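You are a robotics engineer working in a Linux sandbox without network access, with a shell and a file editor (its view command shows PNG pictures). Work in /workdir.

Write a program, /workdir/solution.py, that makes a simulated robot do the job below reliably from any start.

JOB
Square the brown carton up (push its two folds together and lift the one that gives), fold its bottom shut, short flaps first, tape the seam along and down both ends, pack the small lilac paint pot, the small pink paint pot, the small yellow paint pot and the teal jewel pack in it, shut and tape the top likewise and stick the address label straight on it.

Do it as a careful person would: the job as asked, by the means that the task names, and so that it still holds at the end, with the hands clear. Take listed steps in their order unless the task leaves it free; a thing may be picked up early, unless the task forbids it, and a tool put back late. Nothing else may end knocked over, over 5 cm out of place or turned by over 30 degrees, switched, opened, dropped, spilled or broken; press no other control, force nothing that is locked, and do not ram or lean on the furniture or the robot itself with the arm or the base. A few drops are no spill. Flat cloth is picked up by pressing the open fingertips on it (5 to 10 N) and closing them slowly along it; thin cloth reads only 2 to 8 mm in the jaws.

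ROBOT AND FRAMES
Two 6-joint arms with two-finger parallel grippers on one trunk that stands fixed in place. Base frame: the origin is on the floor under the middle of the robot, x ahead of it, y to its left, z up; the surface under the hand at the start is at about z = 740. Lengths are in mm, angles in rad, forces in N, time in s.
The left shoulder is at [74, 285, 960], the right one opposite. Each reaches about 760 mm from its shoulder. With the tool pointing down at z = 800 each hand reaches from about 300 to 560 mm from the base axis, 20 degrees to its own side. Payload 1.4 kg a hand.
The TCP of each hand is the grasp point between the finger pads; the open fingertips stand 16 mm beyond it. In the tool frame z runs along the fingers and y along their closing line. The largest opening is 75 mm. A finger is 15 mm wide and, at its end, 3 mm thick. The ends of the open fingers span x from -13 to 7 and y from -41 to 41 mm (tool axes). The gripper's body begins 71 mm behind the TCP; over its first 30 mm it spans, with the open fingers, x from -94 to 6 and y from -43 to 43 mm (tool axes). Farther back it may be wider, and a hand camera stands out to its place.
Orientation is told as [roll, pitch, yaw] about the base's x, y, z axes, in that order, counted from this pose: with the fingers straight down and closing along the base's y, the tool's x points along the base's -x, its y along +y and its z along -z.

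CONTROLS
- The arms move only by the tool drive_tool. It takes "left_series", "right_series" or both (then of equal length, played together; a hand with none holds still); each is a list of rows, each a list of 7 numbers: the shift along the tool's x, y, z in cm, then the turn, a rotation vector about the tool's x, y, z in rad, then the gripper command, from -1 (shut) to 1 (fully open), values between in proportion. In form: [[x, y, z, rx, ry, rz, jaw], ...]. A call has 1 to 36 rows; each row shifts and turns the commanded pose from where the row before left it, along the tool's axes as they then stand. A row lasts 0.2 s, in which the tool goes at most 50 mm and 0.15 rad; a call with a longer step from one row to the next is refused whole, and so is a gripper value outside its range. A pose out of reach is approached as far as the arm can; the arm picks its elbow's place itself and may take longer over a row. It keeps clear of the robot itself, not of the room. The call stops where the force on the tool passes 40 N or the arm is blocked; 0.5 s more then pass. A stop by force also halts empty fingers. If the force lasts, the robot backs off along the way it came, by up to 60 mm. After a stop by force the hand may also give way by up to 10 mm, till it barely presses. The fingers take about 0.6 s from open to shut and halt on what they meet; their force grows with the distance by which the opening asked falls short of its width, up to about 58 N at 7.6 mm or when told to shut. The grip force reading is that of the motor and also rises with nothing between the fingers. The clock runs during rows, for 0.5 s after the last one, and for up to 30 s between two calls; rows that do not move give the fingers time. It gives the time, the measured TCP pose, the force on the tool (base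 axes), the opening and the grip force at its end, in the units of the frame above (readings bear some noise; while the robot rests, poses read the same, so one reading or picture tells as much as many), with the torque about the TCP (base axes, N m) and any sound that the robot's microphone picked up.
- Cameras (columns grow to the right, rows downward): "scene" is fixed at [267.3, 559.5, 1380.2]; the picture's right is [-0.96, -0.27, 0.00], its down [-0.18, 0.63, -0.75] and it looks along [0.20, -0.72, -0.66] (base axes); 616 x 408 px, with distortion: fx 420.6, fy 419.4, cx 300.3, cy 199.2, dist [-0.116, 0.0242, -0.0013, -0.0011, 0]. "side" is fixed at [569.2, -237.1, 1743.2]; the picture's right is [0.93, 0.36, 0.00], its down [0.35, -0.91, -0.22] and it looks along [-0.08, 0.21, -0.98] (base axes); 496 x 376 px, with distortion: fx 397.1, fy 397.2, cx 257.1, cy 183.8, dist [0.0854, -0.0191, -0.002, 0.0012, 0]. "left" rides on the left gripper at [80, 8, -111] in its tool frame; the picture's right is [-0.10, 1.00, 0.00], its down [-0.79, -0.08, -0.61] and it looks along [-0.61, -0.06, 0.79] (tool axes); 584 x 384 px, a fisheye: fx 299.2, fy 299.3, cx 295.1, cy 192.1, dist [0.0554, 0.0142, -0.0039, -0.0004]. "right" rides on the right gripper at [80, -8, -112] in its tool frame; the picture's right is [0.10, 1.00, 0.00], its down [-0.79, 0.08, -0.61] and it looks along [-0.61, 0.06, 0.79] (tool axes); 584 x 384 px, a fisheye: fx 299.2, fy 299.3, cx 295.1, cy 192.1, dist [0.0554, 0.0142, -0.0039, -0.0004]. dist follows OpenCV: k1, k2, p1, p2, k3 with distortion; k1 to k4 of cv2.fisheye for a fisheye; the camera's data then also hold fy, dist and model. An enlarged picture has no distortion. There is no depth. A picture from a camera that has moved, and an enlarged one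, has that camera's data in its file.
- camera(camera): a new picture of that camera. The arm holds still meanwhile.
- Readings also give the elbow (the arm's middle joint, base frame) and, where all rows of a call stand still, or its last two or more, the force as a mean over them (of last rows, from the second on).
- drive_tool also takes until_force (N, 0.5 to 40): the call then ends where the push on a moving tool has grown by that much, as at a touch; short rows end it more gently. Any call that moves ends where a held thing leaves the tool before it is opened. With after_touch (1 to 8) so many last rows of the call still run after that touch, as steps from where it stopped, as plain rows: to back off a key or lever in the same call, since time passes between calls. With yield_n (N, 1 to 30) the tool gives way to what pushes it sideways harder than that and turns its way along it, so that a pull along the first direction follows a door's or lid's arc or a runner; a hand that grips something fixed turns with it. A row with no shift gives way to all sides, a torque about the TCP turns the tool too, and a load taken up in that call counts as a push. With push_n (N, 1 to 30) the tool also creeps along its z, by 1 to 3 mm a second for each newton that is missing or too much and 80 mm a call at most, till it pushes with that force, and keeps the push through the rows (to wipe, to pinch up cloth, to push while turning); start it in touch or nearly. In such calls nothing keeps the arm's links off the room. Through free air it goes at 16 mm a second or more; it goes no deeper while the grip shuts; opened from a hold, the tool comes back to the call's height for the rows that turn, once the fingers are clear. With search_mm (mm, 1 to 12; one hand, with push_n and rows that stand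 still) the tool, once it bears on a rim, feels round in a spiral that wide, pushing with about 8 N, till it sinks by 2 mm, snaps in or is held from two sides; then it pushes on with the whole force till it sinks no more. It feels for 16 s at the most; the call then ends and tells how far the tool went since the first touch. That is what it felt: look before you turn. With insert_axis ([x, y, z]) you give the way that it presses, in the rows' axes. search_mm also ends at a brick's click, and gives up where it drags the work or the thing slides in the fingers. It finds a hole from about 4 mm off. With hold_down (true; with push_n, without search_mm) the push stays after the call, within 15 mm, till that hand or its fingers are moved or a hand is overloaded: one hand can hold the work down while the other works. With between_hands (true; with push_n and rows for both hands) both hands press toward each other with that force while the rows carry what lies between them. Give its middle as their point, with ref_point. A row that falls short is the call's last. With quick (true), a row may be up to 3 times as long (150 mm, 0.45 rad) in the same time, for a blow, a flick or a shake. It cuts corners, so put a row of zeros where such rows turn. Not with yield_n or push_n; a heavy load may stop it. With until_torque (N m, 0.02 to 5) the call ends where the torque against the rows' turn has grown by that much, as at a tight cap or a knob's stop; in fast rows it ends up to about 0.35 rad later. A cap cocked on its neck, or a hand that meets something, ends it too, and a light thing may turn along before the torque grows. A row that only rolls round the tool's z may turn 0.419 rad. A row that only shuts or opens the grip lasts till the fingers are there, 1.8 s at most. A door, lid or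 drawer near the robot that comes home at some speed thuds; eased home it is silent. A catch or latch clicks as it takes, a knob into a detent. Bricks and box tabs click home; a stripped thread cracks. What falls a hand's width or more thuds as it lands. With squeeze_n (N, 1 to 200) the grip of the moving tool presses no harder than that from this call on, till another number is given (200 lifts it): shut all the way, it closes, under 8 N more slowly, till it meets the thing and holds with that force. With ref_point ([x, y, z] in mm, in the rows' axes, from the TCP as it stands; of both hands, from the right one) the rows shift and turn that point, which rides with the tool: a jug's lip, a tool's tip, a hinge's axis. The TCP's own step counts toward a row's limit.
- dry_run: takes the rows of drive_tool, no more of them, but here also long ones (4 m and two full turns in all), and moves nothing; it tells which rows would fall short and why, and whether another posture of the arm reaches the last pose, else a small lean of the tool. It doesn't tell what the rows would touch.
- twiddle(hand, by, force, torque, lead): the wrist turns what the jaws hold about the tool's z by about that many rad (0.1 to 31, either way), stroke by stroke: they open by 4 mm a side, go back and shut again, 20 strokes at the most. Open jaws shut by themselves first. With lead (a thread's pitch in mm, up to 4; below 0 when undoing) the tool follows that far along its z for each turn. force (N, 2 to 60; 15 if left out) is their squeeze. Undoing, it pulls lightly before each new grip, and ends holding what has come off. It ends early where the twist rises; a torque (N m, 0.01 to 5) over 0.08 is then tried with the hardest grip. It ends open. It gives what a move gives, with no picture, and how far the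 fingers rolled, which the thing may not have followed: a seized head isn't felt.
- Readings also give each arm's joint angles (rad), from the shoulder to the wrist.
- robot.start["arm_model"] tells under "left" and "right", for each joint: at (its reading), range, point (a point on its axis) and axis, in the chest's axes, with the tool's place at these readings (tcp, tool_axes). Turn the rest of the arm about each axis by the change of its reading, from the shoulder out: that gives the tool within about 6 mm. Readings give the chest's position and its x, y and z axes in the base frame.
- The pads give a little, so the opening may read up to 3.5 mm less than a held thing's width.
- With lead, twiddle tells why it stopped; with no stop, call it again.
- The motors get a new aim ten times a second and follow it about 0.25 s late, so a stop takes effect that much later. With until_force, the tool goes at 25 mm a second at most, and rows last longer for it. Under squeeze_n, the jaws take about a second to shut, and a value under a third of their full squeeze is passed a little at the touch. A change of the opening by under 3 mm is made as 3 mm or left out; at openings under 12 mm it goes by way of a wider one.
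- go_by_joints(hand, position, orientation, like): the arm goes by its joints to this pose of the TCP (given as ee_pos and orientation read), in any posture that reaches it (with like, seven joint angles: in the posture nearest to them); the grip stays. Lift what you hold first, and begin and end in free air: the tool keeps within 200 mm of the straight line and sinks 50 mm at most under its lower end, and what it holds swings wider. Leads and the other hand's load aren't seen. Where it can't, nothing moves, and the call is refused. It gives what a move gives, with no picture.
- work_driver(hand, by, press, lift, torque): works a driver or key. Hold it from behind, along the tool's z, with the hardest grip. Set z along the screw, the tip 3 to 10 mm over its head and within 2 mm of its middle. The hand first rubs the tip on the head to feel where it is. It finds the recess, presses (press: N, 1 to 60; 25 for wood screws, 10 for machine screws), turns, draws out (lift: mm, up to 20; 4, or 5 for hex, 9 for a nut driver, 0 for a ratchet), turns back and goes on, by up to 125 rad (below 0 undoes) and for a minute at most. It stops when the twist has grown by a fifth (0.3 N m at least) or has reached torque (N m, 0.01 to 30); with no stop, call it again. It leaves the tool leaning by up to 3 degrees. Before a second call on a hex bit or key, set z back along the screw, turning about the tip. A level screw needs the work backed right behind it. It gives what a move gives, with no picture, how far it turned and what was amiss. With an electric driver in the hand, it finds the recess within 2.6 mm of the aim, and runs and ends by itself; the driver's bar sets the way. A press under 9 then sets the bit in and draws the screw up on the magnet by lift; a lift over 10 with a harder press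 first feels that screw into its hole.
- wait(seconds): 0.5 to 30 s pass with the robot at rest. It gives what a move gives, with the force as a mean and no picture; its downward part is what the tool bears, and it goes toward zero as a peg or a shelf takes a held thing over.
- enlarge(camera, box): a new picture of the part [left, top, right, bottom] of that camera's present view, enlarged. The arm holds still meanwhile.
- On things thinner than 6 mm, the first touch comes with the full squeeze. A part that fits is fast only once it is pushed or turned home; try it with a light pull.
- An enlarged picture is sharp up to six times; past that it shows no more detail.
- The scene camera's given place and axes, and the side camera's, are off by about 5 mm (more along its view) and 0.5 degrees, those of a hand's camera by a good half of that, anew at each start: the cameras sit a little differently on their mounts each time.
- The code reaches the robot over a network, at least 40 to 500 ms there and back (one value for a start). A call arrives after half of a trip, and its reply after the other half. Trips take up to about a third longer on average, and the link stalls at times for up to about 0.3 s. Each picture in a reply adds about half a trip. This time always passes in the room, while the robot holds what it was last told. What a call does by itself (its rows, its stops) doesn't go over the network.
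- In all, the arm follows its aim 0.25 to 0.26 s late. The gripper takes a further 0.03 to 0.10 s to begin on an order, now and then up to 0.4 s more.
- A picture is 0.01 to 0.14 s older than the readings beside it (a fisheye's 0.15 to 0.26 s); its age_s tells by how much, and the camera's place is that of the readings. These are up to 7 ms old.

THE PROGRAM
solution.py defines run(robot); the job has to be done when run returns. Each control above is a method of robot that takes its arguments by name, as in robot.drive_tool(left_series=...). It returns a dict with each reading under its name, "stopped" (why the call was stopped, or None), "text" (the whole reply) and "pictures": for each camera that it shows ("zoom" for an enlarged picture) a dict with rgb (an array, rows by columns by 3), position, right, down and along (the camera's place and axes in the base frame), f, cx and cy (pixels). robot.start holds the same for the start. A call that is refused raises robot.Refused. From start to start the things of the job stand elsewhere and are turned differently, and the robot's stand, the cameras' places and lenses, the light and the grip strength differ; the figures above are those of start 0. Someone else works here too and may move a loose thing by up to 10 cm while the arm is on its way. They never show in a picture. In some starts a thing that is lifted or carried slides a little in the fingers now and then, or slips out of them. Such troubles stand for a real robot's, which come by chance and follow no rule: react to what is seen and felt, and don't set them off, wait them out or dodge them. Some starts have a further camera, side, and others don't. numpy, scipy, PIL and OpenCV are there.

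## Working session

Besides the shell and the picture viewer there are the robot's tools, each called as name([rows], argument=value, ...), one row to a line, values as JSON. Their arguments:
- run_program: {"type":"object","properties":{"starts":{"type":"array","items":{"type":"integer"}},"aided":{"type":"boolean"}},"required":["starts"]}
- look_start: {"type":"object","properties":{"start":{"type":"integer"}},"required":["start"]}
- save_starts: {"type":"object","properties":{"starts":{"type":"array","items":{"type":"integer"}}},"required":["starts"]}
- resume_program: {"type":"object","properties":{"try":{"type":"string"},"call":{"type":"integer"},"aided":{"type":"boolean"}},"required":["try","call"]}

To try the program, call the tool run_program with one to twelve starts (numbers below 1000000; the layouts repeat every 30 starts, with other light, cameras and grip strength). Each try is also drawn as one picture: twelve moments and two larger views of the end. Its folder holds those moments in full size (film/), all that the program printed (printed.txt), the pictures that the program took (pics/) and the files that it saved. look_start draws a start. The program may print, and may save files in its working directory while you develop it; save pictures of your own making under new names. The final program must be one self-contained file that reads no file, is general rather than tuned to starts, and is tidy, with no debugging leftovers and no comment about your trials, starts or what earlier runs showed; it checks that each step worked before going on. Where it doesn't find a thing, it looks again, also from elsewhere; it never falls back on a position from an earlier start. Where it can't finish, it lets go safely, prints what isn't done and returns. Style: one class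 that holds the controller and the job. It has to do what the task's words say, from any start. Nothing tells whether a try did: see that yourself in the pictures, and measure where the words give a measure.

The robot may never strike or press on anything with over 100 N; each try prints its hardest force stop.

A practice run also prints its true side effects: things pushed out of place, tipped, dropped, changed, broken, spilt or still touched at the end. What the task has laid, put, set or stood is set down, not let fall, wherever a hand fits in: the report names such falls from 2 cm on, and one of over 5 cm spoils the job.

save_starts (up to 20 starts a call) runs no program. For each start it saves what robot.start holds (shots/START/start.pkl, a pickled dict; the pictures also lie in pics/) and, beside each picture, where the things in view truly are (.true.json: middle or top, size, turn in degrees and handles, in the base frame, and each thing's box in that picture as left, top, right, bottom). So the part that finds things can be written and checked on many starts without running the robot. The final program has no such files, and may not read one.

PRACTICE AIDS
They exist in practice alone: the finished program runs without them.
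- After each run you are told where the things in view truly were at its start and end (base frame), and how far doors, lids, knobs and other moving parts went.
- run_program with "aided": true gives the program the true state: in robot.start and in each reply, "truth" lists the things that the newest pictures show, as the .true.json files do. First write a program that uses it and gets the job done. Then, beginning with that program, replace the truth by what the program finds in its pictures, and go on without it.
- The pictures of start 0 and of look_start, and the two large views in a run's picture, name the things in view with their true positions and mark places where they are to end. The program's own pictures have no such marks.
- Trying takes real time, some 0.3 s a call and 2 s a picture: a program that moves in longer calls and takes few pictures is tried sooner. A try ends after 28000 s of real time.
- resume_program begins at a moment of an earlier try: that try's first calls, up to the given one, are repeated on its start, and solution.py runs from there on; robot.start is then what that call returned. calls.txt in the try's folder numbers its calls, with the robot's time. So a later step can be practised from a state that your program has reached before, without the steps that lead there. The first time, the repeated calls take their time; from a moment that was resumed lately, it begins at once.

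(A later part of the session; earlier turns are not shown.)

```bash
cd /workdir; cat src/g_goods.py src/h_erect.py; cat dev/tail.py; cat x/e1.py; cat dev/lg.sh
```

```text
    # ------------------------------------------------------------ the goods

    @staticmethod
    def grasping(hand, name, azimuth, tilt, sideways=0):
        R = lean(azimuth, sideways, tilt)
        way = Way(UP * (757 if name == 'jewel pack' else 769), R, 64, STILL)
        above = shifted(way, UP * 55 - R[:, 2] * 15)
        return [above], [shifted(way, UP * 30)], [way], [shifted(way, UP * 22, jaw=0)]

    def grasps(self, name, place):
        """The styles in which to take a thing, the most upright first."""
        ahead = bearing(place.at - BASE['right']) - place.yaw
        if name == 'jewel pack':
            square = ahead - wrap(ahead, 180)
            styles = itertools.product([square + d for d in (0, 15, -15, 30, -30)] + [square + 180], range(0, 61, 8), (0, 12, -12))
            cost = lambda azimuth, tilt, sideways: tilt + 1.5 * abs(wrap(azimuth, 180)) + 1.5 * abs(sideways)
        else:
            styles = itertools.product([ahead + d for d in range(-75, 76, 15)], range(0, 65, 6), [0])
            cost = lambda azimuth, tilt, sideways: tilt + .15 * abs(azimuth - ahead)
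        return [(name, *style) for style in sorted(styles, key=lambda style: cost(*style))]

    def take(self, name, depth=0):
        """Pick up one of the goods; returns its place in the hand."""
        for _ in range(4):
            if name not in self.places:
                self.seek(name)
            self.stand_by('left')
            self.watch('right', self.middle(name), 230)
            place = self.locate(name, ['right'])
            task = {'right': (self.grasping, self.grasps(name, place))}
            if depth < 2 and self.rehearse(name, place, [task])[0] < 3:
                self.make_room(self.rehearse(name, place, [task], GOODS)[1], [], depth + 1, spare=name)
            plan = self.approach(name, task)
            self.follow(plan, 1, step=15)
            self.settle('right')
            self.follow(plan, 2, step=8)
            self.settle('right', tries=1)
            self.grip('right', 0, squeeze_n=14)
            place, (p, R) = self.places[name], self.pose('right')
            if 36 < self.width('right') < 52:
                if name == 'jewel pack':
                    place = place._replace(yaw=place.yaw + wrap(bearing(R[:, 1]) - 90 - place.yaw, 180))
                middle = self.middle(name)
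                hold = (middle - p) @ R * (1, 0, 1), R.T @ turn('z', place.yaw)
                outline = shell(blocks_of(name, place._replace(at=place.at * 0, yaw=0)))[:, :3] - UP * middle[2]
                self.cargo['right'] = np.c_[hold[0] + outline @ hold[1].T, np.zeros(len(outline))]
                self.things.pop(name)
                self.follow(plan, 3, step=8, hold=2)
                if self.holds(name):
                    return hold
            else:
                self.grip('right', 64)
                self.follow(plan, 0, step=15)
        raise Trouble(f'the {name} does not come up')

    def holds(self, name):
        """Whether the right hand still has it; if not, it is taken to lie under the hand."""
        if self.width('right') > 30:
            return True
        self.cargo['right'] = None
        self.move(right=shifted(self.goal['right'], UP * 50, jaw=OPEN))
        self.note(name, self.places[name]._replace(at=self.goal['right'].p * (1, 1, 0)))
        return False

    def let_go(self, name, place):
        self.grip('right', 58)
        self.cargo['right'] = None
        self.note(name, place)

    def free_spots(self, name, passed, blocks, toward):
        """Places for one of the goods, out of the way of some spheres and blocks, the handiest first."""
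        spots = MAP[::5, ::5].reshape(-1, 3)
        reach = norm((spots - BASE['right'])[:, :2])
        spots = spots[(self.inset(spots) > 42) & (reach > 200) & (reach < 620)]
        probes = np.c_[spots + UP * 760, np.full(len(spots), 42 if name == 'jewel pack' else 24)]
        others = [CHEST] + [b for other, parts in self.things.items() if other != name for b in parts]
        gap = np.min([clearance(probes, b) for b in others + blocks], 0)
        low = passed[passed[:, 2] - passed[:, 3] < 800]
        if len(low):
            gap = np.minimum(gap, (spatial.distance.cdist(probes[:, :2], low[:, :2]) - low[:, 3]).min(1) - probes[:, 3])
        reach = norm((spots - BASE['right'])[:, :2])
        cost = (4 * np.maximum(55 - gap, 0) + 2 * np.maximum(reach - 440, 0) + 2 * np.maximum(290 - reach, 0)
                + 3 * np.maximum(270 - norm(spots - vec(*WORK, 0)), 0) + .2 * norm(spots - toward))
        return [spots[k] for k in np.argsort(cost) if gap[k] > 15][:60]

    def relocate(self, name, passed, blocks, depth=0):
        """Set one of the goods down elsewhere, within easy reach."""
        for _ in range(3):
            offset, axes = self.take(name, depth)
            old, R = self.places[name], self.pose('right')[1]
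            height = blocks_of(name, old)[0].centre[2]

            def setting(hand, spot, swing):
                G = turn('z', bearing(spot - BASE[hand]) - bearing(old.at - BASE[hand]) + swing) @ R
                way = Way(spot + UP * height - G @ offset, G, 0, STILL)
                return [shifted(way, UP * 55)], [shifted(way, UP * 14)], [shifted(way, UP * 1.5)], [shifted(way, UP * 50, jaw=58)]

            styles = itertools.product(self.free_spots(name, passed, blocks, old.at) + [old.at], (0, 30, -30, 60, -60))
            cargo, self.cargo['right'] = self.cargo['right'], None
            plan = {'right': self.styled('right', Place(STILL, 0), setting, styles, ('table', *HANDS))[0]}
            self.cargo['right'] = cargo
            if self.convey(name, plan['right'][0][0]):
                self.follow(plan, 1, step=12)
                self.settle('right', tries=1)
                self.follow(plan, 2, step=5)
                p, R = self.pose('right')
                self.let_go(name, Place((p + R @ offset) * (1, 1, 0), bearing(R @ axes[:, 0])))
                return self.follow(plan, 3, step=15)
        raise Trouble(f'the {name} keeps slipping')

    def convey(self, name, way):
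        """Carry what the right hand holds to a pose; False if it is lost on the way."""
        self.move(right=shifted(self.goal['right'], UP * 35), step=12)
        for via in self.route('right', way):
            for _ in range(3):
                if not self.holds(name):
                    return False
                if not self.move(right=via, step=30, by_joints=True):
                    break
        return self.holds(name)

    def make_room(self, passed, blocks, depth=0, spare=None):
        for name in self.in_the_way(passed, blocks):
            if name != spare:
                self.relocate(name, passed, blocks, depth)

    def position(self, name, mover, ideal, swings, tasks, feet):
        """Clear a place at which some tasks can be done, and have the mover bring a thing there."""
        for bonus in (70, 110, 160, 250):
            station = self.choose_station(name, ideal, swings, tasks, feet, bonus)[0]
            self.make_room(self.rehearse(name, station, tasks, GOODS)[1],
                           sum(self.on_the_way(name, self.places[name], station, 9), []))
            if station is self.places[name]:
                return
            mover(station)

    # ------------------------------------------------------------ from the flat blank to a standing carton

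    def slide_blank(self, station):
        """Press a fingertip of each hand on the blank and draw it to its place."""
        def sliding(hand, x, azimuth, tilt):
            way = touch((x, 15, 750), aim(azimuth, tilt), -UP)
            ways = towed(way._replace(force=-4 * UP), self.places['blank'], station, 2.5)
            return ([shifted(way, 60 * UP)], [shifted(way, 14 * UP)], [way._replace(force=-4 * UP)], ways,
                    [shifted(ways[-1], 10 * UP, force=STILL), shifted(ways[-1], 60 * UP, force=STILL)])

        place, task = self.places['blank'], {}
        for h, xs in zip(HANDS, ((60, 20), (-190, -150))):
            ahead = bearing((place.at + station.at) / 2 - BASE[h]) - (place.yaw + station.yaw) / 2 + 15 * SIDE[h]
            task[h] = sliding, [(x, ahead + d, tilt) for tilt in (15, 30, 45, 58) for x in xs for d in (0, -25, 25)]
        plan = self.approach('blank', task)
        self.follow(plan, 1, hold=1)
        self.follow(plan, 2, step=6, hold=1)
        self.follow(plan, 3, step=10, swing=.05, hold=1)
        self.follow(plan, 4, step=15)
        self.note('blank', station)
        self.inspect('blank')

    @staticmethod
    def far_fold(opening):
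        """The fold that rises as the blank opens, and the push toward the other fold that keeps it rising."""
        fold = vec(-LENGTH / 2, 0, TABLE + BOARD) + WIDTH * heading(180 - opening)[[0, 2, 1]]
        return fold, unit(vec(LENGTH / 2, 0, TABLE) - fold) * np.interp(opening, (8, 15, 25, 35, 50, 108), (22, 18, 13, 9, 6.5, 5))

    def stopping(self, openings, azimuth, tilt):
        """The left fingertip, leaning away on the table, stops the lower layer at the near fold."""
        def stop(opening, push):
            R = lean(azimuth, -np.interp(opening, (50, 108), (32, 50)), tilt)
            return touch((LENGTH / 2 + 5, 0, TABLE + 1.5), R, -UP, (-push, 0, -2 * (push > 0) - .07 * push))

        way, last = stop(2, 0), stop(openings[-1], 0)
        return ([shifted(way, vec(16, 0, 60))], [shifted(way, vec(12, 0, 12))], [shifted(way, vec(10, 0, 1)), stop(2, 5)],
                [stop(a, self.far_fold(a)[1][0]) for a in openings],
                [last, shifted(last, vec(25, 0, 25)), Way(vec(170, 0, 880), lean(azimuth, -25, tilt), 0, STILL)])

    def breaking(self, hand, azimuth, tilt):
        """The shut right fingers overhang the far fold, lift it and push till the layers part."""
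        def wedge(opening, push):
            R = lean(azimuth, -6 - .1 * opening, tilt)
            return Way(self.far_fold(opening)[0] + BOARD * UP - R @ vec(1.5, 5.5, 4), R, 0, vec(push))

        rising = (9, 10, 15, 25, 35, 50, 65)
        if hand == 'left':
            legs = self.stopping((2, *rising), azimuth, tilt)
            first = legs[3][0]
            legs[3][:2] = [first._replace(force=first.force * share) for share in (.4, self.effort)]
            return legs
        way = wedge(2, STILL)
        return ([shifted(way, vec(-14, 0, 60))], [shifted(way, vec(-12, 0, 14))], [shifted(way, vec(-10, 0, 1)), wedge(2, (5, 0, -1))],
                [wedge(9, self.far_fold(9)[1] * .4)] + [wedge(a, self.far_fold(a)[1] * (self.effort if a == 9 else 1)) for a in rising],
                [wedge(48, (2, 0, -1)), wedge(36, STILL), shifted(wedge(30, STILL), vec(-20, 0, 15)), shifted(wedge(30, STILL), vec(-30, 0, 60))])

    def squaring(self, hand, azimuth, tilt):
        """The open right fingers straddle the far fold and take it over, beyond square."""
        R, now = lean(azimuth, 22, tilt), self.places['blank'].shape[0]

        def cradle(opening, force=STILL):
            fold = self.far_fold(opening)[0] + BOARD * UP
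            return touch(fold + vec(-BOARD + 19 / math.tan(deg(max(opening, 90))), 0, -19) + 25 * R[:, 1], R, -UP, force, 50)

        now = now if now > 12 else 25
        openings = np.linspace(now + 6, 108, 7)
        if hand == 'left':
            return self.stopping(openings, azimuth, tilt)
        way, square = cradle(now), cradle(90)
        return ([shifted(way, vec(-16, 0, 60))], [shifted(way, vec(-14, 0, 20))], [shifted(way, vec(-12, 0, 3)), cradle(now, (4, 0, -1))],
                [cradle(a, self.far_fold(a)[1] - 2 * UP) for a in openings], [cradle(108, (1, 0, -11))] * 3,
                [cradle(a, (1.5, 0, -push)) for a, push in ((118, 10), (126, 9), (131, 8))],
                [cradle(a, (0, 0, -2)) for a in (122, 108, 95)] + [shifted(square, vec(x, 0, z)) for x, z in ((-10, 6), (-45, 12), (-75, 50))])

    def open_blank(self, task, expected):
        """Push the blank's folds together; returns the angle at which it stays."""
        plan = self.approach('blank', task)
        self.follow(plan, 1, step=15)
        self.settle(*HANDS)
        self.follow(plan, 2, step=5, hold=1)
        self.follow(plan, 3, step=6)
        self.follow(plan, 4, step=12)
        if len(plan['right']) > 5:
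            self.follow(plan, 5, ['right'], step=6)
            for _ in range(2):
                self.call('wait', seconds=30)
            self.follow(plan, 6, ['right'], step=8)
        self.note('blank', self.places['blank']._replace(shape=(expected,)))
        return self.inspect('blank').shape[0]

    def tipping(self, hand, azimuth, tilt):
        """Pinched near its bottom flaps and lifted, the tube swings down onto its top flaps."""
        side, opening = SIDE[hand], max(self.places['blank'].shape[0], 80)
        R, inward = lean(azimuth, -42 * side, tilt), vec(-side, 0, 0)

        def pinch(z, gap=0, force=5):
            return touch((side * (113.5 + gap) - 25 / math.tan(deg(opening)), 37, z), R, inward, force * inward)

        return ([pinch(860, 55, 0)], [pinch(772, 22, 0), pinch(768, 12, 0)], [pinch(768)],
                [pinch(z) for z in (800, 840, 880, 900, 912, 898)], [pinch(898, 0, 0), pinch(902, 45, 0), pinch(960, 75, 0)])

    def tip_up(self, task):
        plan = self.approach('blank', task)
        self.follow(plan, 1, step=15)
        self.settle(*HANDS)
        self.follow(plan, 2, step=4, hold=2)
        self.follow(plan, 3, step=9, hold=2)
        self.follow(plan, 4, step=12)
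        lying = self.forget('blank')
        self.note('carton', Place(lying.at + turn('z', lying.yaw) @ vec(-2, -12, 0), lying.yaw,
                                  (RIM['bottom'], 180 - lying.shape[0], 0, 0, 0, 0)))
        self.inspect('carton')

    def erect(self):
        """Square the blank up and stand it on its top flaps."""
        stops = [(-90 + d, tilt) for tilt in (5, 20, 30) for d in (0, -20, 20)]
        breaking = {'left': (self.breaking, stops), 'right': (self.breaking, [(-90, tilt) for tilt in (12, 22, 32, 42)])}
        squaring = {'left': (self.squaring, stops), 'right': (self.squaring, [(-90, tilt) for tilt in (15, 25, 35, 45, 5)])}
        tipping = {h: (self.tipping, [(-90 + d, tilt) for tilt in (20, 30, 40, 5) for d in (0, -15, 15)]) for h in HANDS}
        ideal = Place(vec(*WORK, 0) + vec(0, 10 + 2 * self.table.yaw, 0), 95 + self.table.yaw / 2)
        feet = np.c_[np.vstack([lattice((-95, 95), (-105, 105)), [(-170, 0)]]), np.zeros(5)]
        self.effort = 1.1
        self.position('blank', self.slide_blank, ideal, range(-24, 25, 8), [breaking, squaring, tipping], feet)
        for _ in range(7):
            opening = self.places['blank'].shape[0]
            if opening > 76:
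                return self.tip_up(tipping)
            if self.open_blank(*((breaking, 25) if opening < 13 else (squaring, 85))) < 13:
                self.effort = min(self.effort + .15, 1.4)
        raise Trouble('the carton does not square up')


# ================================================================ DEV ONLY
import pickle, re, sys, os, time, traceback
np.set_printoptions(precision=1, suppress=True, linewidth=170)
LOG = open('log.txt', 'a')
def log(*a): print(*a, file=LOG, flush=True)
class Dev(Packer):
    n = 0; T = {}; verbose = False
    def call(s, control, **k):
        r = super().call(control, **k); s.n += 1
        s.T = dict(s.T, **{t['name']: t for t in r.get('truth', [])}); s.fresh = {t['name']: t for t in r.get('truth', [])}
        if 'left_ee_pos' in r:
            notes = [l for l in r['text'].split('\n') if l.strip() and not re.match(r'(t:|left_|right_|chest|left joints|right joints|pictures|hardest|stops so)', l)]
            if notes or r['stopped']: log(f'#{s.n} note:', repr(r['stopped']), *notes)
        return r
    def move(s, left=None, right=None, **k):
        st = super().move(left, right, **k)
        if s.verbose: s.report(*[h for h, w in zip(HANDS, (left, right)) if w is not None])
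        return st
    def look(s, name):
        v = super().look(name); os.makedirs('views', exist_ok=True); keep(f'views/{s.n:03d}_{name}', (v, s.fresh)); return v
    def report(s, *hands):
        for h in hands:
            p, R = s.pose(h); log(f'#{s.n}', h[0], 'at', p, 'err', p - s.goal[h].p, 'rot', np.degrees(rot_vector(R @ s.goal[h].R.T)), 'F', vec(s.reply.get(h + '_mean force', s.reply[h + '_ft_force'])), 'w', s.width(h))
    def save(s, name=''):
        d = {k: v for k, v in s.__dict__.items() if k not in ('robot', 'reply', 'spy')}
        pickle.dump(pack(d), open(f'st_{s.n}.pkl', 'wb')); log('== saved', name, 'at call', s.n, 't', s.reply['t']); print('saved', name, s.n)
    def restore(s, run, n): s.__dict__.update(unpack(pickle.load(open(f'/workdir/runs/{run}/st_{n}.pkl', 'rb'))))
    def bl(s, *a):
        T = getattr(s, 'fresh', {}); o = ''
        for n, t in sorted(T.items(), key=lambda x: x[0].split()[::-1]):
            if 'now' in t and abs(t['now']) > 1.5 and not (n.endswith('wall') and abs(t['now'] - 90) < 3): o += ' ' + ''.join(w[0] for w in n.split()[2:]).rstrip('f') + '=%d' % t['now']
        t = T.get('brown carton inside'); c = T.get('brown carton')
        log(f'#{s.n}', *a, 'T:', o, t and (t['top'], t['yaw']), c and c.get('tilt'))
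def pack(x):
    if isinstance(x, tuple) and hasattr(x, '_fields'): return ('__nt__', type(x).__name__, [pack(v) for v in x])
    if isinstance(x, dict): return {k: pack(v) for k, v in x.items()}
    if isinstance(x, (list, tuple)): return type(x)(pack(v) for v in x)
    return x
def unpack(x):
    if isinstance(x, tuple) and len(x) == 3 and isinstance(x[0], str) and x[0] == '__nt__': return globals()[x[1]](*[unpack(v) for v in x[2]])
    if isinstance(x, dict): return {k: unpack(v) for k, v in x.items()}
    if isinstance(x, (list, tuple)): return type(x)(unpack(v) for v in x)
    return x
def keep(name, x): pickle.dump(pack(x), open(name + '.pkl', 'wb'))
def fetch(f): return unpack(pickle.load(open(f, 'rb')))
def resume(robot, run=None, n=0):
    s = Dev.__new__(Dev); s.robot = robot; s.reply = robot.start
    s.contact = dict.fromkeys(HANDS, 10 * UP); s.cargo = dict.fromkeys(HANDS); s.things = {}
    if run: s.restore(run, n); return s
    shots, s.mount, s.T, s.fixed = fetch('/workdir/runs/040_start24/shots.pkl'); s.error, s.clear = fetch('/workdir/v/err24.pkl')
    s.command, s.bias, s.load, s.n = {}, {}, dict.fromkeys(HANDS), n; s.goal = {h: Way(jaw=robot.start[h + '_width']) for h in HANDS}
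    for h in HANDS:
        s.call('go_by_joints', hand=h, position=s.reply[h + '_ee_pos'], orientation=s.reply[h + '_orientation'])
    for h in HANDS: s.adopt(h)
    return s
def zoom(s, name, P, w=80):
    v = s.__dict__.setdefault('fx', {}).get(name) if name in s.fixed else None
    if v is None: v = s.fx[name] = s.look(name)
    hh, ww = v.rgb.shape[:2]; u, t = project(v, P); u = np.clip(u, w, ww - w); t = np.clip(t, w * hh / ww, hh - w * hh / ww)
    return s.call('enlarge', camera=name, box=[int(u - w), int(t - w * hh / ww), int(u + w), int(t + w * hh / ww)])['pictures']['zoom']
def boxT(s):
    t = s.T.get('brown carton inside'); return vec(t['top']), t['yaw']
def marg(h, ways): return min(inverse(h, w[0], w[1])[1] for w in ways)
def peek(s, hand, P, d, az, tilt, roll=0):
    "hand pose whose camera has P a little above its picture centre, d away"
    R = aim(az, tilt, roll); o, A = s.mount[hand]
    return Way(vec(P) - R @ (A @ unit(vec(0, -.3, 1))) * d - R @ o, R, OPEN)
def ortho(v, o, G, x0, x1, y0, y1, z, k=.5):
    "plane z of frame (o,G); x to the right, y up; ticks every 10/50"
    im = lookup(v.rgb, project(v, grid(o + G @ vec(x0, y1, z), G[:, 0] * k, -G[:, 1] * k, (x1 - x0) / k, (y1 - y0) / k)), cv2.INTER_CUBIC).copy()
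    for x in range(-(-x0 // 10) * 10, x1, 10):
        for y in range(-(-y0 // 10) * 10, y1, 10):
            cv2.circle(im, (int((x - x0) / k), int((y1 - y) / k)), 1 if x % 50 == 0 and y % 50 == 0 else 0, (255, 255, 0), -1)
        if x % 50 == 0: cv2.putText(im, str(x), (int((x - x0) / k) - 8, 10), 0, .33, (255, 255, 255))
    for y in range(-(-y0 // 50) * 50, y1, 50): cv2.putText(im, str(y), (0, int((y1 - y) / k) + 3), 0, .33, (255, 255, 255))
    return im
def show(ims, cols=2, name='a'):
    h, w = max(i.shape[0] for i in ims), max(i.shape[1] for i in ims); W = np.zeros((h * -(-len(ims) // cols), w * cols, 3), np.uint8)
    for k, i in enumerate(ims): W[k // cols * h:k // cols * h + i.shape[0], k % cols * w:k % cols * w + i.shape[1]] = i if i.ndim == 3 else i[..., None]
    cv2.imwrite(f'/workdir/v/{name}.png', W[:, :, ::-1])
def truth_of(T, name):
    try:
        if name == 'tape gun':
            t = T['red tape gun']; return vec(t['centre']) + turn('z', t['yaw']) @ vec(141.5, -50, 0), t['yaw']
        if name == 'label': t = T['address label']; return vec(t['centre']), t['yaw'] + 90
        if name == 'blank': t = T['brown carton']; return vec(t['centre']), t['yaw'] + 180
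        if name == 'carton': t = T['brown carton inside']; return vec(t['top']), t['yaw']
        t = [v for k, v in T.items() if k.endswith(name.replace(' pot', ' paint pot'))][0]; return vec(t['centre']), t['yaw']
    except Exception: return None
def brief(a):
    if isinstance(a, Place): return '(%.0f %.0f %.0f°)' % (*a.at[:2], a.yaw)
    if isinstance(a, (float, np.floating)): return '%.0f' % a
    return str(a) if isinstance(a, (str, int)) else None
def traced(name):
    f = getattr(Packer, name)
    def g(s, *a, **k):
        s.depth = getattr(s, 'depth', 0) + 1; log(f'#{s.n} t{s.reply["t"]:.0f}', '>' * s.depth, name, *filter(None, map(brief, a)))
        try: r = f(s, *a, **k)
        finally: s.depth -= 1
        if name == 'choose_station': log('    station', brief(r[0]), round(r[1]))
        return r
    setattr(Dev, name, g)
def _note(s, name, p):
    if p.doubt is not None and sys._getframe(1).f_code.co_name in ('locate', 'approach', 'seek', 'map_table'):
        t = truth_of(getattr(s, 'fresh', {}), name)
        log(f'#{s.n}   saw', name, brief(p), vec(p.shape).round() if len(p.shape) else '', 'm%.2f' % p.match, *(('err', (p.at - t[0])[:2], '%.1f°' % wrap(p.yaw - t[1], 180) * ('pot' not in name)) if t else ()))
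        if name in ('blank', 'carton'): s.bl()
    return Packer.note(s, name, p)
Dev.note = _note
def _follow(s, plan, leg, hands=HANDS, **k):
    st = Packer.follow(s, plan, leg, hands, **k)
    if s.verbose is not None: log(f'#{s.n}   leg', leg, *[f'{h[0]} err {(s.pose(h)[0] - s.goal[h].p).round()} F {vec(s.reply[h + "_ft_force"]).round()} w{s.width(h):.0f}' for h in plan if h in hands], st or '')
    if getattr(s, 'spy', None): s.spy()
    return st
Dev.follow = _follow
for _n in ('choose_station relocate take convey seek inspect slide_blank open_blank tip_up bring fold_shorts fold_longs fetch_gun regrip_gun lay_gun tape tape_seam flip pack put_in stick_label peel return_gun close').split():
    if hasattr(Packer, _n): traced(_n)
def attempt(s, *steps):
    for step in steps:
        name, *a = step if isinstance(step, tuple) else (step,)
        try: getattr(s, name)(*a); s.depth = 0; s.save(name)
        except Exception as e:
            log(traceback.format_exc()[-900:]); print('FAILED', name, repr(e)); return False
    return True
def started(robot):
    s = Dev(robot); s.begin(); shots = s.survey(); s.swing_to(**PARK); keep('shots', (shots, s.mount, s.T, s.fixed))
    s.calibrate(shots); s.map_table(shots); s.save('mapped'); return s
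def again(robot, run, n):
    "resume from the state saved by that run on this start"
    start = re.search(r'_start(\d+)', os.getcwd()).group(1); return resume(robot, f'{run}_start{start}', n)
def run(robot):
    s=started(robot); s.spy=lambda: (s.call('camera',camera='scene'), s.bl())
    attempt(s,'erect')
#!/bin/bash
# lg.sh run_start [from-line-regex] [width] : compact log
sed -n "/${2:-saved mapped}/,\$p" /workdir/runs/$1/log.txt | grep -v "^  File\|^    *[~^]\+$" | sed 's/\. / /g; s/\.\]/]/g; s/\[ */[/g; s/  */ /g; s/\.0\b//g' | cut -c1-${3:-130}
```

```bash
cd /workdir; cat src/d_calib.py | sed -n 1,190p | head -c 14000; ls runs | tail -12; ls runs/065_start24 runs/065_start24/pics | head -80
```

```text
    # ------------------------------------------------------------ calibration

    def snap(self, name):
        """A picture with its camera's place as told, and the joints at that moment."""
        view = make_view(name, self.call('camera', camera=name)['pictures'][name])
        return view, self.joints(name) if name in HANDS else None

    def tinted(self, shot):
        view, joints = shot
        return view._replace(tint=tints(view.rgb) - self.cast[view.name]), joints

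    def place(self, shot, error=None):
        """A shot's view with the camera where it truly is."""
        view, joints = shot
        error = self.error[view.name] if error is None else error
        if joints is None:
            return view._replace(at=view.at + error[:3], R=rot(error[3:6]) @ view.R)
        p, R = self.true_pose(view.name, joints, error)
        offset, axes = self.mount[view.name]
        return view._replace(at=p + R @ (offset + error[12:15]), R=R @ rot(error[15:]) @ axes)

    def look(self, name):
        return self.place(self.tinted(self.snap(name)))

    def survey(self):
        """Pictures of the table from the fixed cameras and from many postures of both arms."""
        shots = [self.snap(name) for name in self.fixed]
        for postures in zip(*SURVEY.values()):
            self.swing_to(*(Way(*chain(h, vec(q))[:2], OPEN) for h, q in zip(HANDS, postures)), hold=5)
            shots += [self.snap(h) for h in HANDS]
        return shots

    def find_fingers(self, hand, shots):
        """Note which pixels the open fingers leave clear; returns the rays to their tips."""
        views = [view for view, _ in shots if view.name == hand]
        grey = np.sort([cv2.cvtColor(view.rgb, cv2.COLOR_RGB2GRAY) for view in views], 0)[-2].astype(np.float32)
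        own = views[0]._replace(at=self.mount[hand][0], R=self.mount[hand][1])
        rays = []
        for tip in FINGERTIPS:
            points = grid(tip + vec(0, -12, 16), vec(0, .25, 0), vec(0, 0, -.25), 97, 140)
            patch = lookup(grey, project(own, points), cv2.INTER_CUBIC)
            dark, light = np.percentile(patch[-20:], 10), np.median(patch[:60])
            blobs = ndimage.label(patch < (dark + light) / 2)[0]
            finger = blobs == np.bincount(blobs[-1], blobs[-1] > 0).argmax()
            top = np.argmax(finger.sum(1) >= 4)
            column = np.nonzero(finger[top:top + 8])[1].mean()
            rays.append(sight(own, project(own, points[top, round(column)])))
        blobs = ndimage.label(grey < np.median(grey) * .6)[0]
        fingers = np.isin(blobs, [blobs[tuple(project(own, tip - 25 * UP)[::-1].astype(int))] for tip in FINGERTIPS])
        shadow = np.maximum.accumulate(fingers & (blobs > 0), 0)
        self.clear[hand] = cv2.erode((~shadow).astype(np.uint8), disc(4))
        return vec(rays)

    def features(self, view, plane):
        """Landmarks of a view as they lie on a plane: their points and descriptors."""
        origin, across, down, *_ = plane
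        pixels = project(view, grid(*plane))
        grey = lookup(cv2.cvtColor(view.rgb, cv2.COLOR_RGB2GRAY), pixels, cv2.INTER_CUBIC)
        clear = self.clear.get(view.name, np.ones(view.rgb.shape[:2], np.uint8))
        sift = cv2.SIFT_create(contrastThreshold=.015)
        found = sift.detect(grey, cv2.erode(lookup(clear, pixels, cv2.INTER_NEAREST), disc(3)))
        found = list({k.pt: cv2.KeyPoint(*k.pt, k.size, 0, k.response, k.octave) for k in found if k.size < 14}.values())
        if len(found) < 8:
            return np.zeros((0, 3)), None
        found, descriptors = sift.compute(grey, found)
        uv = vec([k.pt for k in found]) - .25
        return origin + uv[:, :1] * across + uv[:, 1:] * down, descriptors

    def tracks(self, views, plane):
        """Landmarks seen in several views: view index, landmark index and point of each sighting."""
        found = [self.features(view, plane) for view in views]
        first = np.cumsum([0] + [len(points) for points, _ in found])
        flat, links = unit(vec(plane[1:3])).T, [np.zeros((0, 2), int)]
        for (i, (a, da)), (j, (b, db)) in itertools.combinations(enumerate(found), 2):
            if da is None or db is None:
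                continue
            pairs = np.array([(m.queryIdx, m.trainIdx) for m, other in cv2.BFMatcher().knnMatch(da, db, k=2)
                              if m.distance < .72 * other.distance and norm(a[m.queryIdx] - b[m.trainIdx]) < 200])
            if len(pairs) >= 8:
                fits = cv2.findHomography(a[pairs[:, 0]] @ flat, b[pairs[:, 1]] @ flat, cv2.RANSAC, 2.5)[1]
                if fits is not None and fits.sum() >= 8:
                    links.append(pairs[fits.ravel() > 0] + first[[i, j]])
        links = np.vstack(links)
        graph = sparse.coo_matrix((np.ones(len(links)), links.T), (first[-1],) * 2)
        mark = sparse.csgraph.connected_components(graph, directed=False)[1]
        seen_by = np.repeat(np.arange(len(views)), np.diff(first))
        _, pair, repeats = np.unique(mark * len(views) + seen_by, return_inverse=True, return_counts=True)
        good = repeats[pair] == 1
        good &= np.bincount(mark, good)[mark] >= 3
        return seen_by[good], mark[good], np.vstack([points for points, _ in found])[good]

    def spans(self):
        """Where each camera's errors stand in the list of all, and the spread of that list."""
        ends = np.cumsum([len(e) for e in self.error.values()])
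        return ({name: slice(end - len(e), end) for (name, e), end in zip(self.error.items(), ends)},
                np.concatenate([HAND_SPREAD if name in HANDS else FIXED_SPREAD for name in self.error]))

    def placed(self, shots, x):
        """The views under the errors x, and how each shifts and turns with each error."""
        span, spread = self.spans()
        views, slopes = [], np.zeros((len(shots), 6, len(x)))
        for shot, slope in zip(shots, slopes):
            part = span[shot[0].name]
            views.append(self.place(shot, x[part]))
            for k, nudge in enumerate(np.diag(spread[part]) * 1e-3, part.start):
                other = self.place(shot, x[part] + nudge)
                slope[:, k] = np.r_[other.at - views[-1].at, rot_vector(other.R @ views[-1].R.T)] * 1e3
        return views, slopes

    def adjust(self, shots, tips, planes):
        """Bundle adjustment of the cameras' and joints' errors; returns the landmarks."""
        views = [self.place(shot) for shot in shots]
        parts = [self.tracks(views, plane) for plane in planes]
        seen_by, points = (np.concatenate([part[k] for part in parts]) for k in (0, 2))
        mark = np.unique(np.concatenate([part[1] * len(parts) + k for k, part in enumerate(parts)]), return_inverse=True)[1]
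        if len(mark) < 200:
            raise Trouble('the cameras see too little to calibrate the arms')
        rays = np.einsum('nij,ni->nj', vec([v.R for v in views])[seen_by], unit(points - vec([v.at for v in views])[seen_by]))
        gather = sparse.csr_matrix((np.ones(len(mark)), (mark, np.arange(len(mark)))))
        marks = gather @ points / np.bincount(mark)[:, None]
        span, spread = self.spans()
        x = np.concatenate(list(self.error.values()))

        def tip_misses(x):
            return np.ravel([unit(FINGERTIPS - self.mount[h][0] - x[span[h]][12:15])
                             - tips[h] @ (rot(x[span[h]][15:]) @ self.mount[h][1]).T for h in HANDS]) / .002

        for round_ in range(14):
            views, slopes = self.placed(shots, x)
            offsets = marks[mark] - vec([v.at for v in views])[seen_by]
            toward, seen = unit(offsets), np.einsum('nij,nj->ni', vec([v.R for v in views])[seen_by], rays)
            miss = toward - seen
            weight = 150 / np.sqrt(1 + (norm(miss) / max(.002, .1 * .5 ** round_)) ** 2)[:, None, None]
            by_mark = (np.eye(3) - toward[:, :, None] * toward[:, None]) / norm(offsets)[:, None, None] * weight
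            by_error = np.concatenate([-by_mark, skew(seen) * weight], 2) @ slopes[seen_by]
            rows = np.concatenate([by_error, miss[:, :, None] * weight], 2)
            own = (gather @ (by_mark.transpose(0, 2, 1) @ by_mark).reshape(len(mark), -1)).reshape(-1, 3, 3)
            mixed = (gather @ (by_mark.transpose(0, 2, 1) @ rows).reshape(len(mark), -1)).reshape(len(marks), 3, -1)
            solved = np.linalg.solve(own + 1e-5 * np.eye(3), mixed)
            at_tips = np.c_[vec([tip_misses(x + d) - tip_misses(x) for d in np.diag(spread) * 1e-3]).T * 1e3, tip_misses(x)]
            rows = np.vstack([rows.reshape(-1, len(x) + 1), at_tips, np.c_[np.eye(len(x)), x / spread]])
            system = rows.T @ rows - np.einsum('nia,nib->ab', mixed, solved)
            change = -np.linalg.solve(system[:-1, :-1], system[:-1, -1])
            x = x + change * spread
            marks = marks - solved @ np.r_[change, 1]
        self.error = {name: x[part] for name, part in span.items()}
        self.adjusted = x, system[:-1, :-1]
        return marks[gather @ (norm(miss) < .004) >= 3]

    def calibrate(self, shots):
        """Find the errors of the joints and cameras, and the face of the instruction card."""
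        tips = {h: self.find_fingers(h, shots) for h in HANDS}
        top = vec(880, 620, TABLE + 8), vec(0, -1.4, 0), vec(-1.4, 0, 0), 800, 480
        middle, facing, size = vec(770, 190, 870), turn('z', 18) @ vec(-.81, 0, .59), vec(1150, 620)
        for _ in range(2):
            across = unit(np.cross(UP, facing)) * 1.3
            down = np.cross(across, facing)
            card = middle - (across * size[0] + down * size[1]) / 2.6, across, down, *size / 1.3
            marks = self.adjust(shots, tips, [top, card])
            high = marks[(marks[:, 2] > TABLE + 40) & (marks[:, 2] < TABLE + 280)]
            if len(high) < 30:
                break
            trios = high[np.random.default_rng(0).integers(len(high), size=(300, 3))]
            normals = unit(np.cross(trios[:, 1] - trios[:, 0], trios[:, 2] - trios[:, 0]) + 1e-6)
            near = abs(normals @ high.T - (normals * trios[:, 0]).sum(1)[:, None]) < 4
            face = high[near[near.sum(1).argmax()]]
            middle, size = np.percentile(face, (2, 98), 0).mean(0), vec(520, 420)
            facing = np.linalg.svd(face - face.mean(0), full_matrices=False)[2][2]
            facing = facing * np.sign(facing[2])
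        self.cast = {name: table_tint([view.rgb for view, _ in shots if view.name == name]) for name in self.error}

    def level(self, shots, places, reaches):
        """Correct the errors further by the edges of things whose heights are known."""
        span, spread = self.spans()
        x, (first, certainty) = np.concatenate(list(self.error.values())), self.adjusted
        for reach in reaches:
            views, slopes = self.placed(shots, x)
            system, pull, steps = certainty.copy(), certainty @ ((first - x) / spread), {}
            for name, place in places.items():
                own, by_view, offsets, seen_by, _ = edge_terms(views, KINDS[name].model, place, reach)
                rows = np.c_[np.einsum('ni,nij->nj', by_view, slopes[seen_by]), offsets]
                steps[name] = np.linalg.solve(own.T @ own + np.eye(own.shape[1]) * .01, own.T @ rows)
                reduced = rows.T @ (rows - own @ steps[name])
                system, pull = system + reduced[:-1, :-1], pull + reduced[:-1, -1]
            change = np.linalg.solve(system, pull)
            x = x + change * spread
            for name, step in steps.items():
                places[name] = nudged(places[name], step @ np.r_[-change, 1])
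        self.error = {name: x[part] for name, part in span.items()}

063_start4
063_start5
063_start7
063_start8
063_start9
064_start24
064_start4
064_start5
064_start7
065_start24
065_start4
065_start7
runs/065_start24:
calls.txt
film
film.png
log.txt
pics
printed.txt
shots.pkl
solution.py
st_104.pkl
st_30.pkl
views

runs/065_start24/pics:
000_left.json
000_left.png
000_right.json
000_right.png
000_scene.json
000_scene.png
000_side.json
000_side.png
004_scene.json
004_scene.png
005_side.json
005_side.png
007_left.json
007_left.png
008_right.json
008_right.png
011_left.json
011_left.png
012_right.json
012_right.png
014_left.json
014_left.png
015_right.json
015_right.png
018_left.json
018_left.png
019_right.json
019_right.png
022_left.json
022_left.png
023_right.json
023_right.png
025_left.json
025_left.png
026_right.json
026_right.png
029_left.json
029_left.png
030_right.json
030_right.png
032_left.json
032_left.png
033_right.json
033_right.png
039_scene.json
039_scene.png
040_side.json
040_side.png
041_left.json
041_left.png
042_right.json
042_right.png
044_scene.json
044_scene.png
048_scene.json
048_scene.png
052_scene.json
052_scene.png
054_scene.json
054_scene.png
058_scene.json
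058_scene.png
059_side.json
059_side.png
060_left.json
060_left.png
```

```bash
cd /workdir; dev/lg.sh 065_start24 | tail -90; cat dev/see1.py
```

```text
== saved mapped at call 30 t 45.2
#30 t45 > choose_station blank (400 30 95°) 70
 station (408 34 109°) 14
#30 t45 > open_blank 25
#36 saw blank (408 36 109°) [2] m0.94 err [-3.1 2.6] 0.8°
#36 T: bw=178 lw=2 rw=2 ([368, 19, 818], -72) 0
#37 leg 1 l err [-7 2 -3] F [1 2 2] w0 r err [-5 0 2] F [1 -0 2] w0 
#38 T: bw=178 lw=2 rw=2 ([368, 19, 818], -72) 0
#41 leg 2 l err [6 -3 4] F [-5 6 4] w0 r err [-2 -5 1] F [2 -6 5] w0 
#42 T: bw=178 lw=2 rw=2 ([370, 15, 819], -72) 0
#44 leg 3 l err [5 -3 2] F [-1 4 3] w0 r err [-3 2 6] F [-4 -7 3] w0 
#45 T: bw=110 lw=69 rw=69 ([371, 15, 819], -72) 0
#46 leg 4 l err [-2 1 -0] F [-1 1 -2] w0 r err [1 1 -4] F [-1 -0 -3] w0 
#47 T: bw=158 lw=21 rw=21 ([366, 30, 818], -72) 0
#47 t100 >> inspect blank
#53 saw blank (406 45 108°) [22] m0.91 err [-3.2 2 ] 0.3°
#53 T: bw=158 lw=21 ([366, 30, 818], -72) 0
#53 t106 > open_blank 85
#59 saw blank (407 45 108°) [22] m0.94 err [-1.9 1.9] -0.2°
#59 T: bw=158 lw=21 rw=21 ([366, 30, 818], -72) 0
#60 leg 1 l err [-5 -0 -2] F [0 2 1] w0 r err [-3 -2 3] F [0 -1 2] w50 
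#61 T: bw=158 lw=21 rw=21 ([366, 30, 818], -72) 0
#64 leg 2 l err [3 2 2] F [-6 8 5] w0 r err [-5 -0 -4] F [5 -4 3] w50 
#65 T: bw=160 lw=19 rw=19 ([367, 28, 818], -73) 0
#67 leg 3 l err [3 1 2] F [-4 4 4] w0 r err [-7 -2 -1] F [-6 -7 4] w50 
#68 T: lt=8 bw=68 lw=111 rw=111 ([369, 25, 819], -76) 0
#69 leg 4 l err [1 2 -5] F [-0 1 -4] w0 r err [-9 -6 -20] F [-1 0 5] w50 
#70 T: bw=53 lw=126 rw=126 ([374, -6, 818], -78) 0
#71 leg 5 r err [-2 -19 -4] F [4 -3 14] w50 
#72 T: bw=45 lw=135 rw=135 ([373, 5, 818], -77) 0
#75 leg 6 r err [-0 -0 -7] F [-1 1 -3] w50 
#76 T: bw=50 lw=129 rw=129 ([373, 8, 818], -77) 0
#76 t201 >> inspect blank
#82 saw blank (413 25 102°) [92] m0.89 err [-0.4 4.3] -0.2°
#82 T: None 0
#82 t207 > tip_up
#88 saw blank (411 27 102°) [92] m0.87
#88 T: None None
#89 leg 1 l err [-2 -1 -1] F [-2 2 3] w0 r err [-6 -2 1] F [-0 -1 2] w0 
#90 T: None None
#93 leg 2 l err [1 2 0] F [-5 9 5] w0 r err [-5 -2 -4] F [1 -7 3] w0 
#94 T: None None
#95 leg 3 l err [2 1 -1] F [-0 5 3] w0 r err [-2 -1 -1] F [0 -4 3] w0 
#96 T: bw=95 lw=84 rw=84 ([424, 30, 927], -78) 66
#97 leg 4 l err [4 -1 -1] F [-0 -2 -2] w0 r err [4 -3 -2] F [0 1 -3] w0 
#98 T: lw=84 rw=84 ([527, 50, 911], -79) 90
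#98 t232 >> inspect carton
#104 saw carton (527 46 101°) [917 96 -1 -1 1 -1] m0.88 err [0.2 -3.9] 0.5°
#104 T: bw=95 lw=84 rw=84 ([527, 50, 911], -79) 90
== saved erect at call 104 t 238.8
from S import *
import lay,glob
def raw(n): return fetch(sorted(glob.glob(f'/workdir/runs/*_start{n}/shots.pkl'))[-1])
def packer(n,cls=Dev):
    shots,mount,T,fixed=raw(n)
    class R: start=lay.start(n)
    s=cls(R); s.mount=mount; s.T=dict(lay.truth(n),**T); return s,shots
def load(n):
    "bundle-adjusted packer (cached)"
    f=f'/workdir/v/cal{n}.pkl'; s,shots=packer(n)
    if os.path.exists(f): s.__dict__.update(fetch(f)); return s,shots
    s.calibrate(shots); keep(f[:-4],{k:v for k,v in s.__dict__.items() if k not in('robot','reply')}); return s,shots
def classes(v):
    C=dict(green=(0,140,0),brown=(200,120,40),lilac=(160,100,255),pink=(255,80,200),yellow=(255,255,0),teal=(0,220,220),red=(255,0,0),white=(255,255,255),dark=(60,60,120))
    return np.clip(sum(likeness(v.tint,k)[...,None]*vec(c) for k,c in C.items()),0,255).astype(np.uint8)
def tr(T,name):
    if name=='tape gun':
        t=T['red tape gun']; G=turn('z',t['yaw']); return vec(t['centre'])+G@vec(141.5,-50,0),t['yaw']
    if name=='label': t=T['address label']; return vec(t['centre']),t['yaw']+90
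    if name=='blank': t=T['brown carton']; return vec(t['centre']),t['yaw']+180
    t=[v for k,v in T.items() if k.endswith(name.replace(' pot',' paint pot'))][0]; return vec(t['centre']),t['yaw']
def pmap(f,xs):
    import multiprocessing as mp
    with mp.Pool(os.cpu_count()) as p: return p.map(f,xs,1)
LAYS=[int(f.split('start')[1].split('/')[0]) for f in glob.glob('/workdir/runs/*/shots.pkl')]; LAYS=sorted({n for n in LAYS if n<30})
def mapped(n,cls=Dev):
    s,shots=packer(n,cls); s.__dict__.update(fetch(f'/workdir/v/map{n}.pkl')); return s,shots
def overlay(v,model,place,reach=4,zoom=3,pad=12):
    "crop of a view with model outline (blue) and found edges (yellow)"
    parts=posed(model,place); px=np.vstack([project(v,outline(f)).reshape(-1,2) for _,f in parts]); lo=np.clip(px.min(0)-pad,0,vec(v.rgb.shape[1::-1])-20).astype(int); hi=np.clip(px.max(0)+pad,lo+20,v.rgb.shape[1::-1]).astype(int)
    zoom=min(zoom,420/(hi-lo).max()); im=cv2.resize(v.rgb[lo[1]:hi[1],lo[0]:hi[0]],None,fx=zoom,fy=zoom,interpolation=cv2.INTER_CUBIC); P=lambda p:tuple(((p-lo+.5)*zoom).astype(int))
    for c,f in parts:
        shown,nrm,off=edges(v,c,f,reach)
        for p,k,o in zip(project(v,outline(f))[shown],nrm,off):
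            cv2.circle(im,P(p),1,(0,80,255),-1)
            if np.isfinite(o): cv2.circle(im,P(p+k*o),1,(255,255,0),-1)
    return im
def best(views,model,place,cnt):
    by=edge_terms(views,model,place,4)[3]; k=np.bincount(by,minlength=len(views))/vec([norm(v.at-place.at-760*UP) for v in views]); return [views[i] for i in np.argsort(-k)[:cnt]]
def plan_view(s,extra=(),spheres=None,k=2.6,title=''):
    "top view, robot at the bottom"
    W,H=int(1300/k),int(900/k); im=np.full((H,W,3),255,np.uint8); P=lambda p:(int((680-p[1])/k),int((900-p[0])/k))
    G=turn('z',s.table.yaw); cv2.fillPoly(im,[np.int32([P(s.table.at+G@vec(x,y,0)) for x,y in((0,0),(900,0),(900,s.table.shape[0]),(0,s.table.shape[0]))])],(215,235,215))
    def box(b,c): cv2.polylines(im,[np.int32([P(b.centre+b.R@(b.half*(x,y,0))) for x,y in((1,1),(1,-1),(-1,-1),(-1,1))])],True,c,1)
    C={'blank':(160,90,20),'carton':(160,90,20),'tape gun':(255,0,0),'lilac pot':(150,90,255),'pink pot':(255,60,200),'yellow pot':(200,170,0),'jewel pack':(0,170,170)}
    if spheres is not None:
        for q in spheres[spheres[:,2]-spheres[:,3]<820]: cv2.circle(im,P(q),max(1,int(q[3]/k)),(170,170,255),-1)
    for n,bs in s.things.items():
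        for b in bs[:1] if n=='card' else bs: box(b,C.get(n,(0,0,0)))
    box(CHEST,(120,120,120))
    for b in extra: box(b,(0,0,255))
    for h in HANDS: cv2.circle(im,P(BASE[h]),int(50/k),(0,0,0),1)
    cv2.drawMarker(im,P(WORK),(0,0,0),0,8); cv2.putText(im,str(title),(4,14),0,.5,(0,0,0)); return im
def why(s,h,legs,ignore):
    "worst item of each leg"
    names=['table','chest','shoulder']+([] if HANDS[h=='left'] in ignore else ['arm'])+[n for n,bs in s.things.items() if n not in ignore for b in bs]; o=[]
    for leg in legs:
        w=[]
        for k,way in enumerate(leg):
            q,m=s.solve(h,way); g=s.gaps(h,q,ignore,way.jaw); j=int(np.argmin(np.minimum(q-Q_MIN,Q_MAX-q)))
            w+=[(g.min(),f'{names[g.argmin()][:4]}@{k}'),(100*m,f'j{j}@{k}' if abs(min((q-Q_MIN).min(),(Q_MAX-q).min())-m)<1e-6 else f'reach@{k}')]
        o.append('%.0f:%s'%min(w))
    return ' '.join(o)
```

```bash
cd /workdir; cat dev/mont.py; ls runs/065_start24/pics | grep png | tail -32 | tr '\n' ' '; cd v; python3 ../dev/mont.py out 2 1 ../runs/065_start24/pics/{070,072,076}_scene.png ../runs/065_start24/pics/079_scene.png
```

```text
import sys,glob
from PIL import Image, ImageDraw
# usage: mont.py out cols scale files...
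out,cols,sc=sys.argv[1],int(sys.argv[2]),float(sys.argv[3]); fs=sys.argv[4:]
ims=[Image.open(f).convert('RGB') for f in fs]
w=int(max(i.width for i in ims)*sc);h=int(max(i.height for i in ims)*sc)
W=Image.new('RGB',(w*cols,h*((len(ims)+cols-1)//cols)))
for k,(f,i) in enumerate(zip(fs,ims)):
    i=i.resize((int(i.width*sc),int(i.height*sc)),Image.LANCZOS); ImageDraw.Draw(i).text((3,3),f.split('/')[-1][:-4],fill=(255,255,0))
    W.paste(i,((k%cols)*w,(k//cols)*h))
W.save('/workdir/v/'+out+'.png')
052_scene.png 054_scene.png 058_scene.png 059_side.png 060_left.png 061_right.png 065_scene.png 066_side.png 067_left.png 068_right.png 070_scene.png 074_scene.png 078_scene.png 080_scene.png 082_scene.png 088_scene.png 091_scene.png 092_side.png 093_left.png 094_right.png 097_scene.png 098_side.png 099_left.png 100_right.png 102_scene.png 106_scene.png 108_scene.png 110_scene.png 113_scene.png 114_side.png 115_left.png 116_right.png Traceback (most recent call last):
  File "/workdir/v/../dev/mont.py", line 5, in <module>
    ims=[Image.open(f).convert('RGB') for f in fs]
         ~~~~~~~~~~^^^
    fp = builtins.open(filename, "rb")
FileNotFoundError: [Errno 2] No such file or directory: '../runs/065_start24/pics/072_scene.png'
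```

```bash
cd /workdir/v; python3 ../dev/mont.py out 2 1 ../runs/065_start24/pics/{078,080,082,088}_scene.png; sed -n 66,84p ../runs/065_start24/calls.txt | cut -c1-110
```

```text
66 126.5 s drive_tool
67 127.7 s drive_tool
68 127.8 s camera
69 131.4 s drive_tool
70 131.5 s camera
71 133.9 s drive_tool
72 134.0 s camera
73 164.6 s wait
74 195.2 s wait
75 201.0 s drive_tool
76 201.0 s camera
77 204.3 s drive_tool
78 206.7 s drive_tool
79 206.8 s camera
80 206.9 s camera
81 207.0 s camera
82 207.1 s camera
83 212.2 s drive_tool
84 216.7 s drive_tool
```

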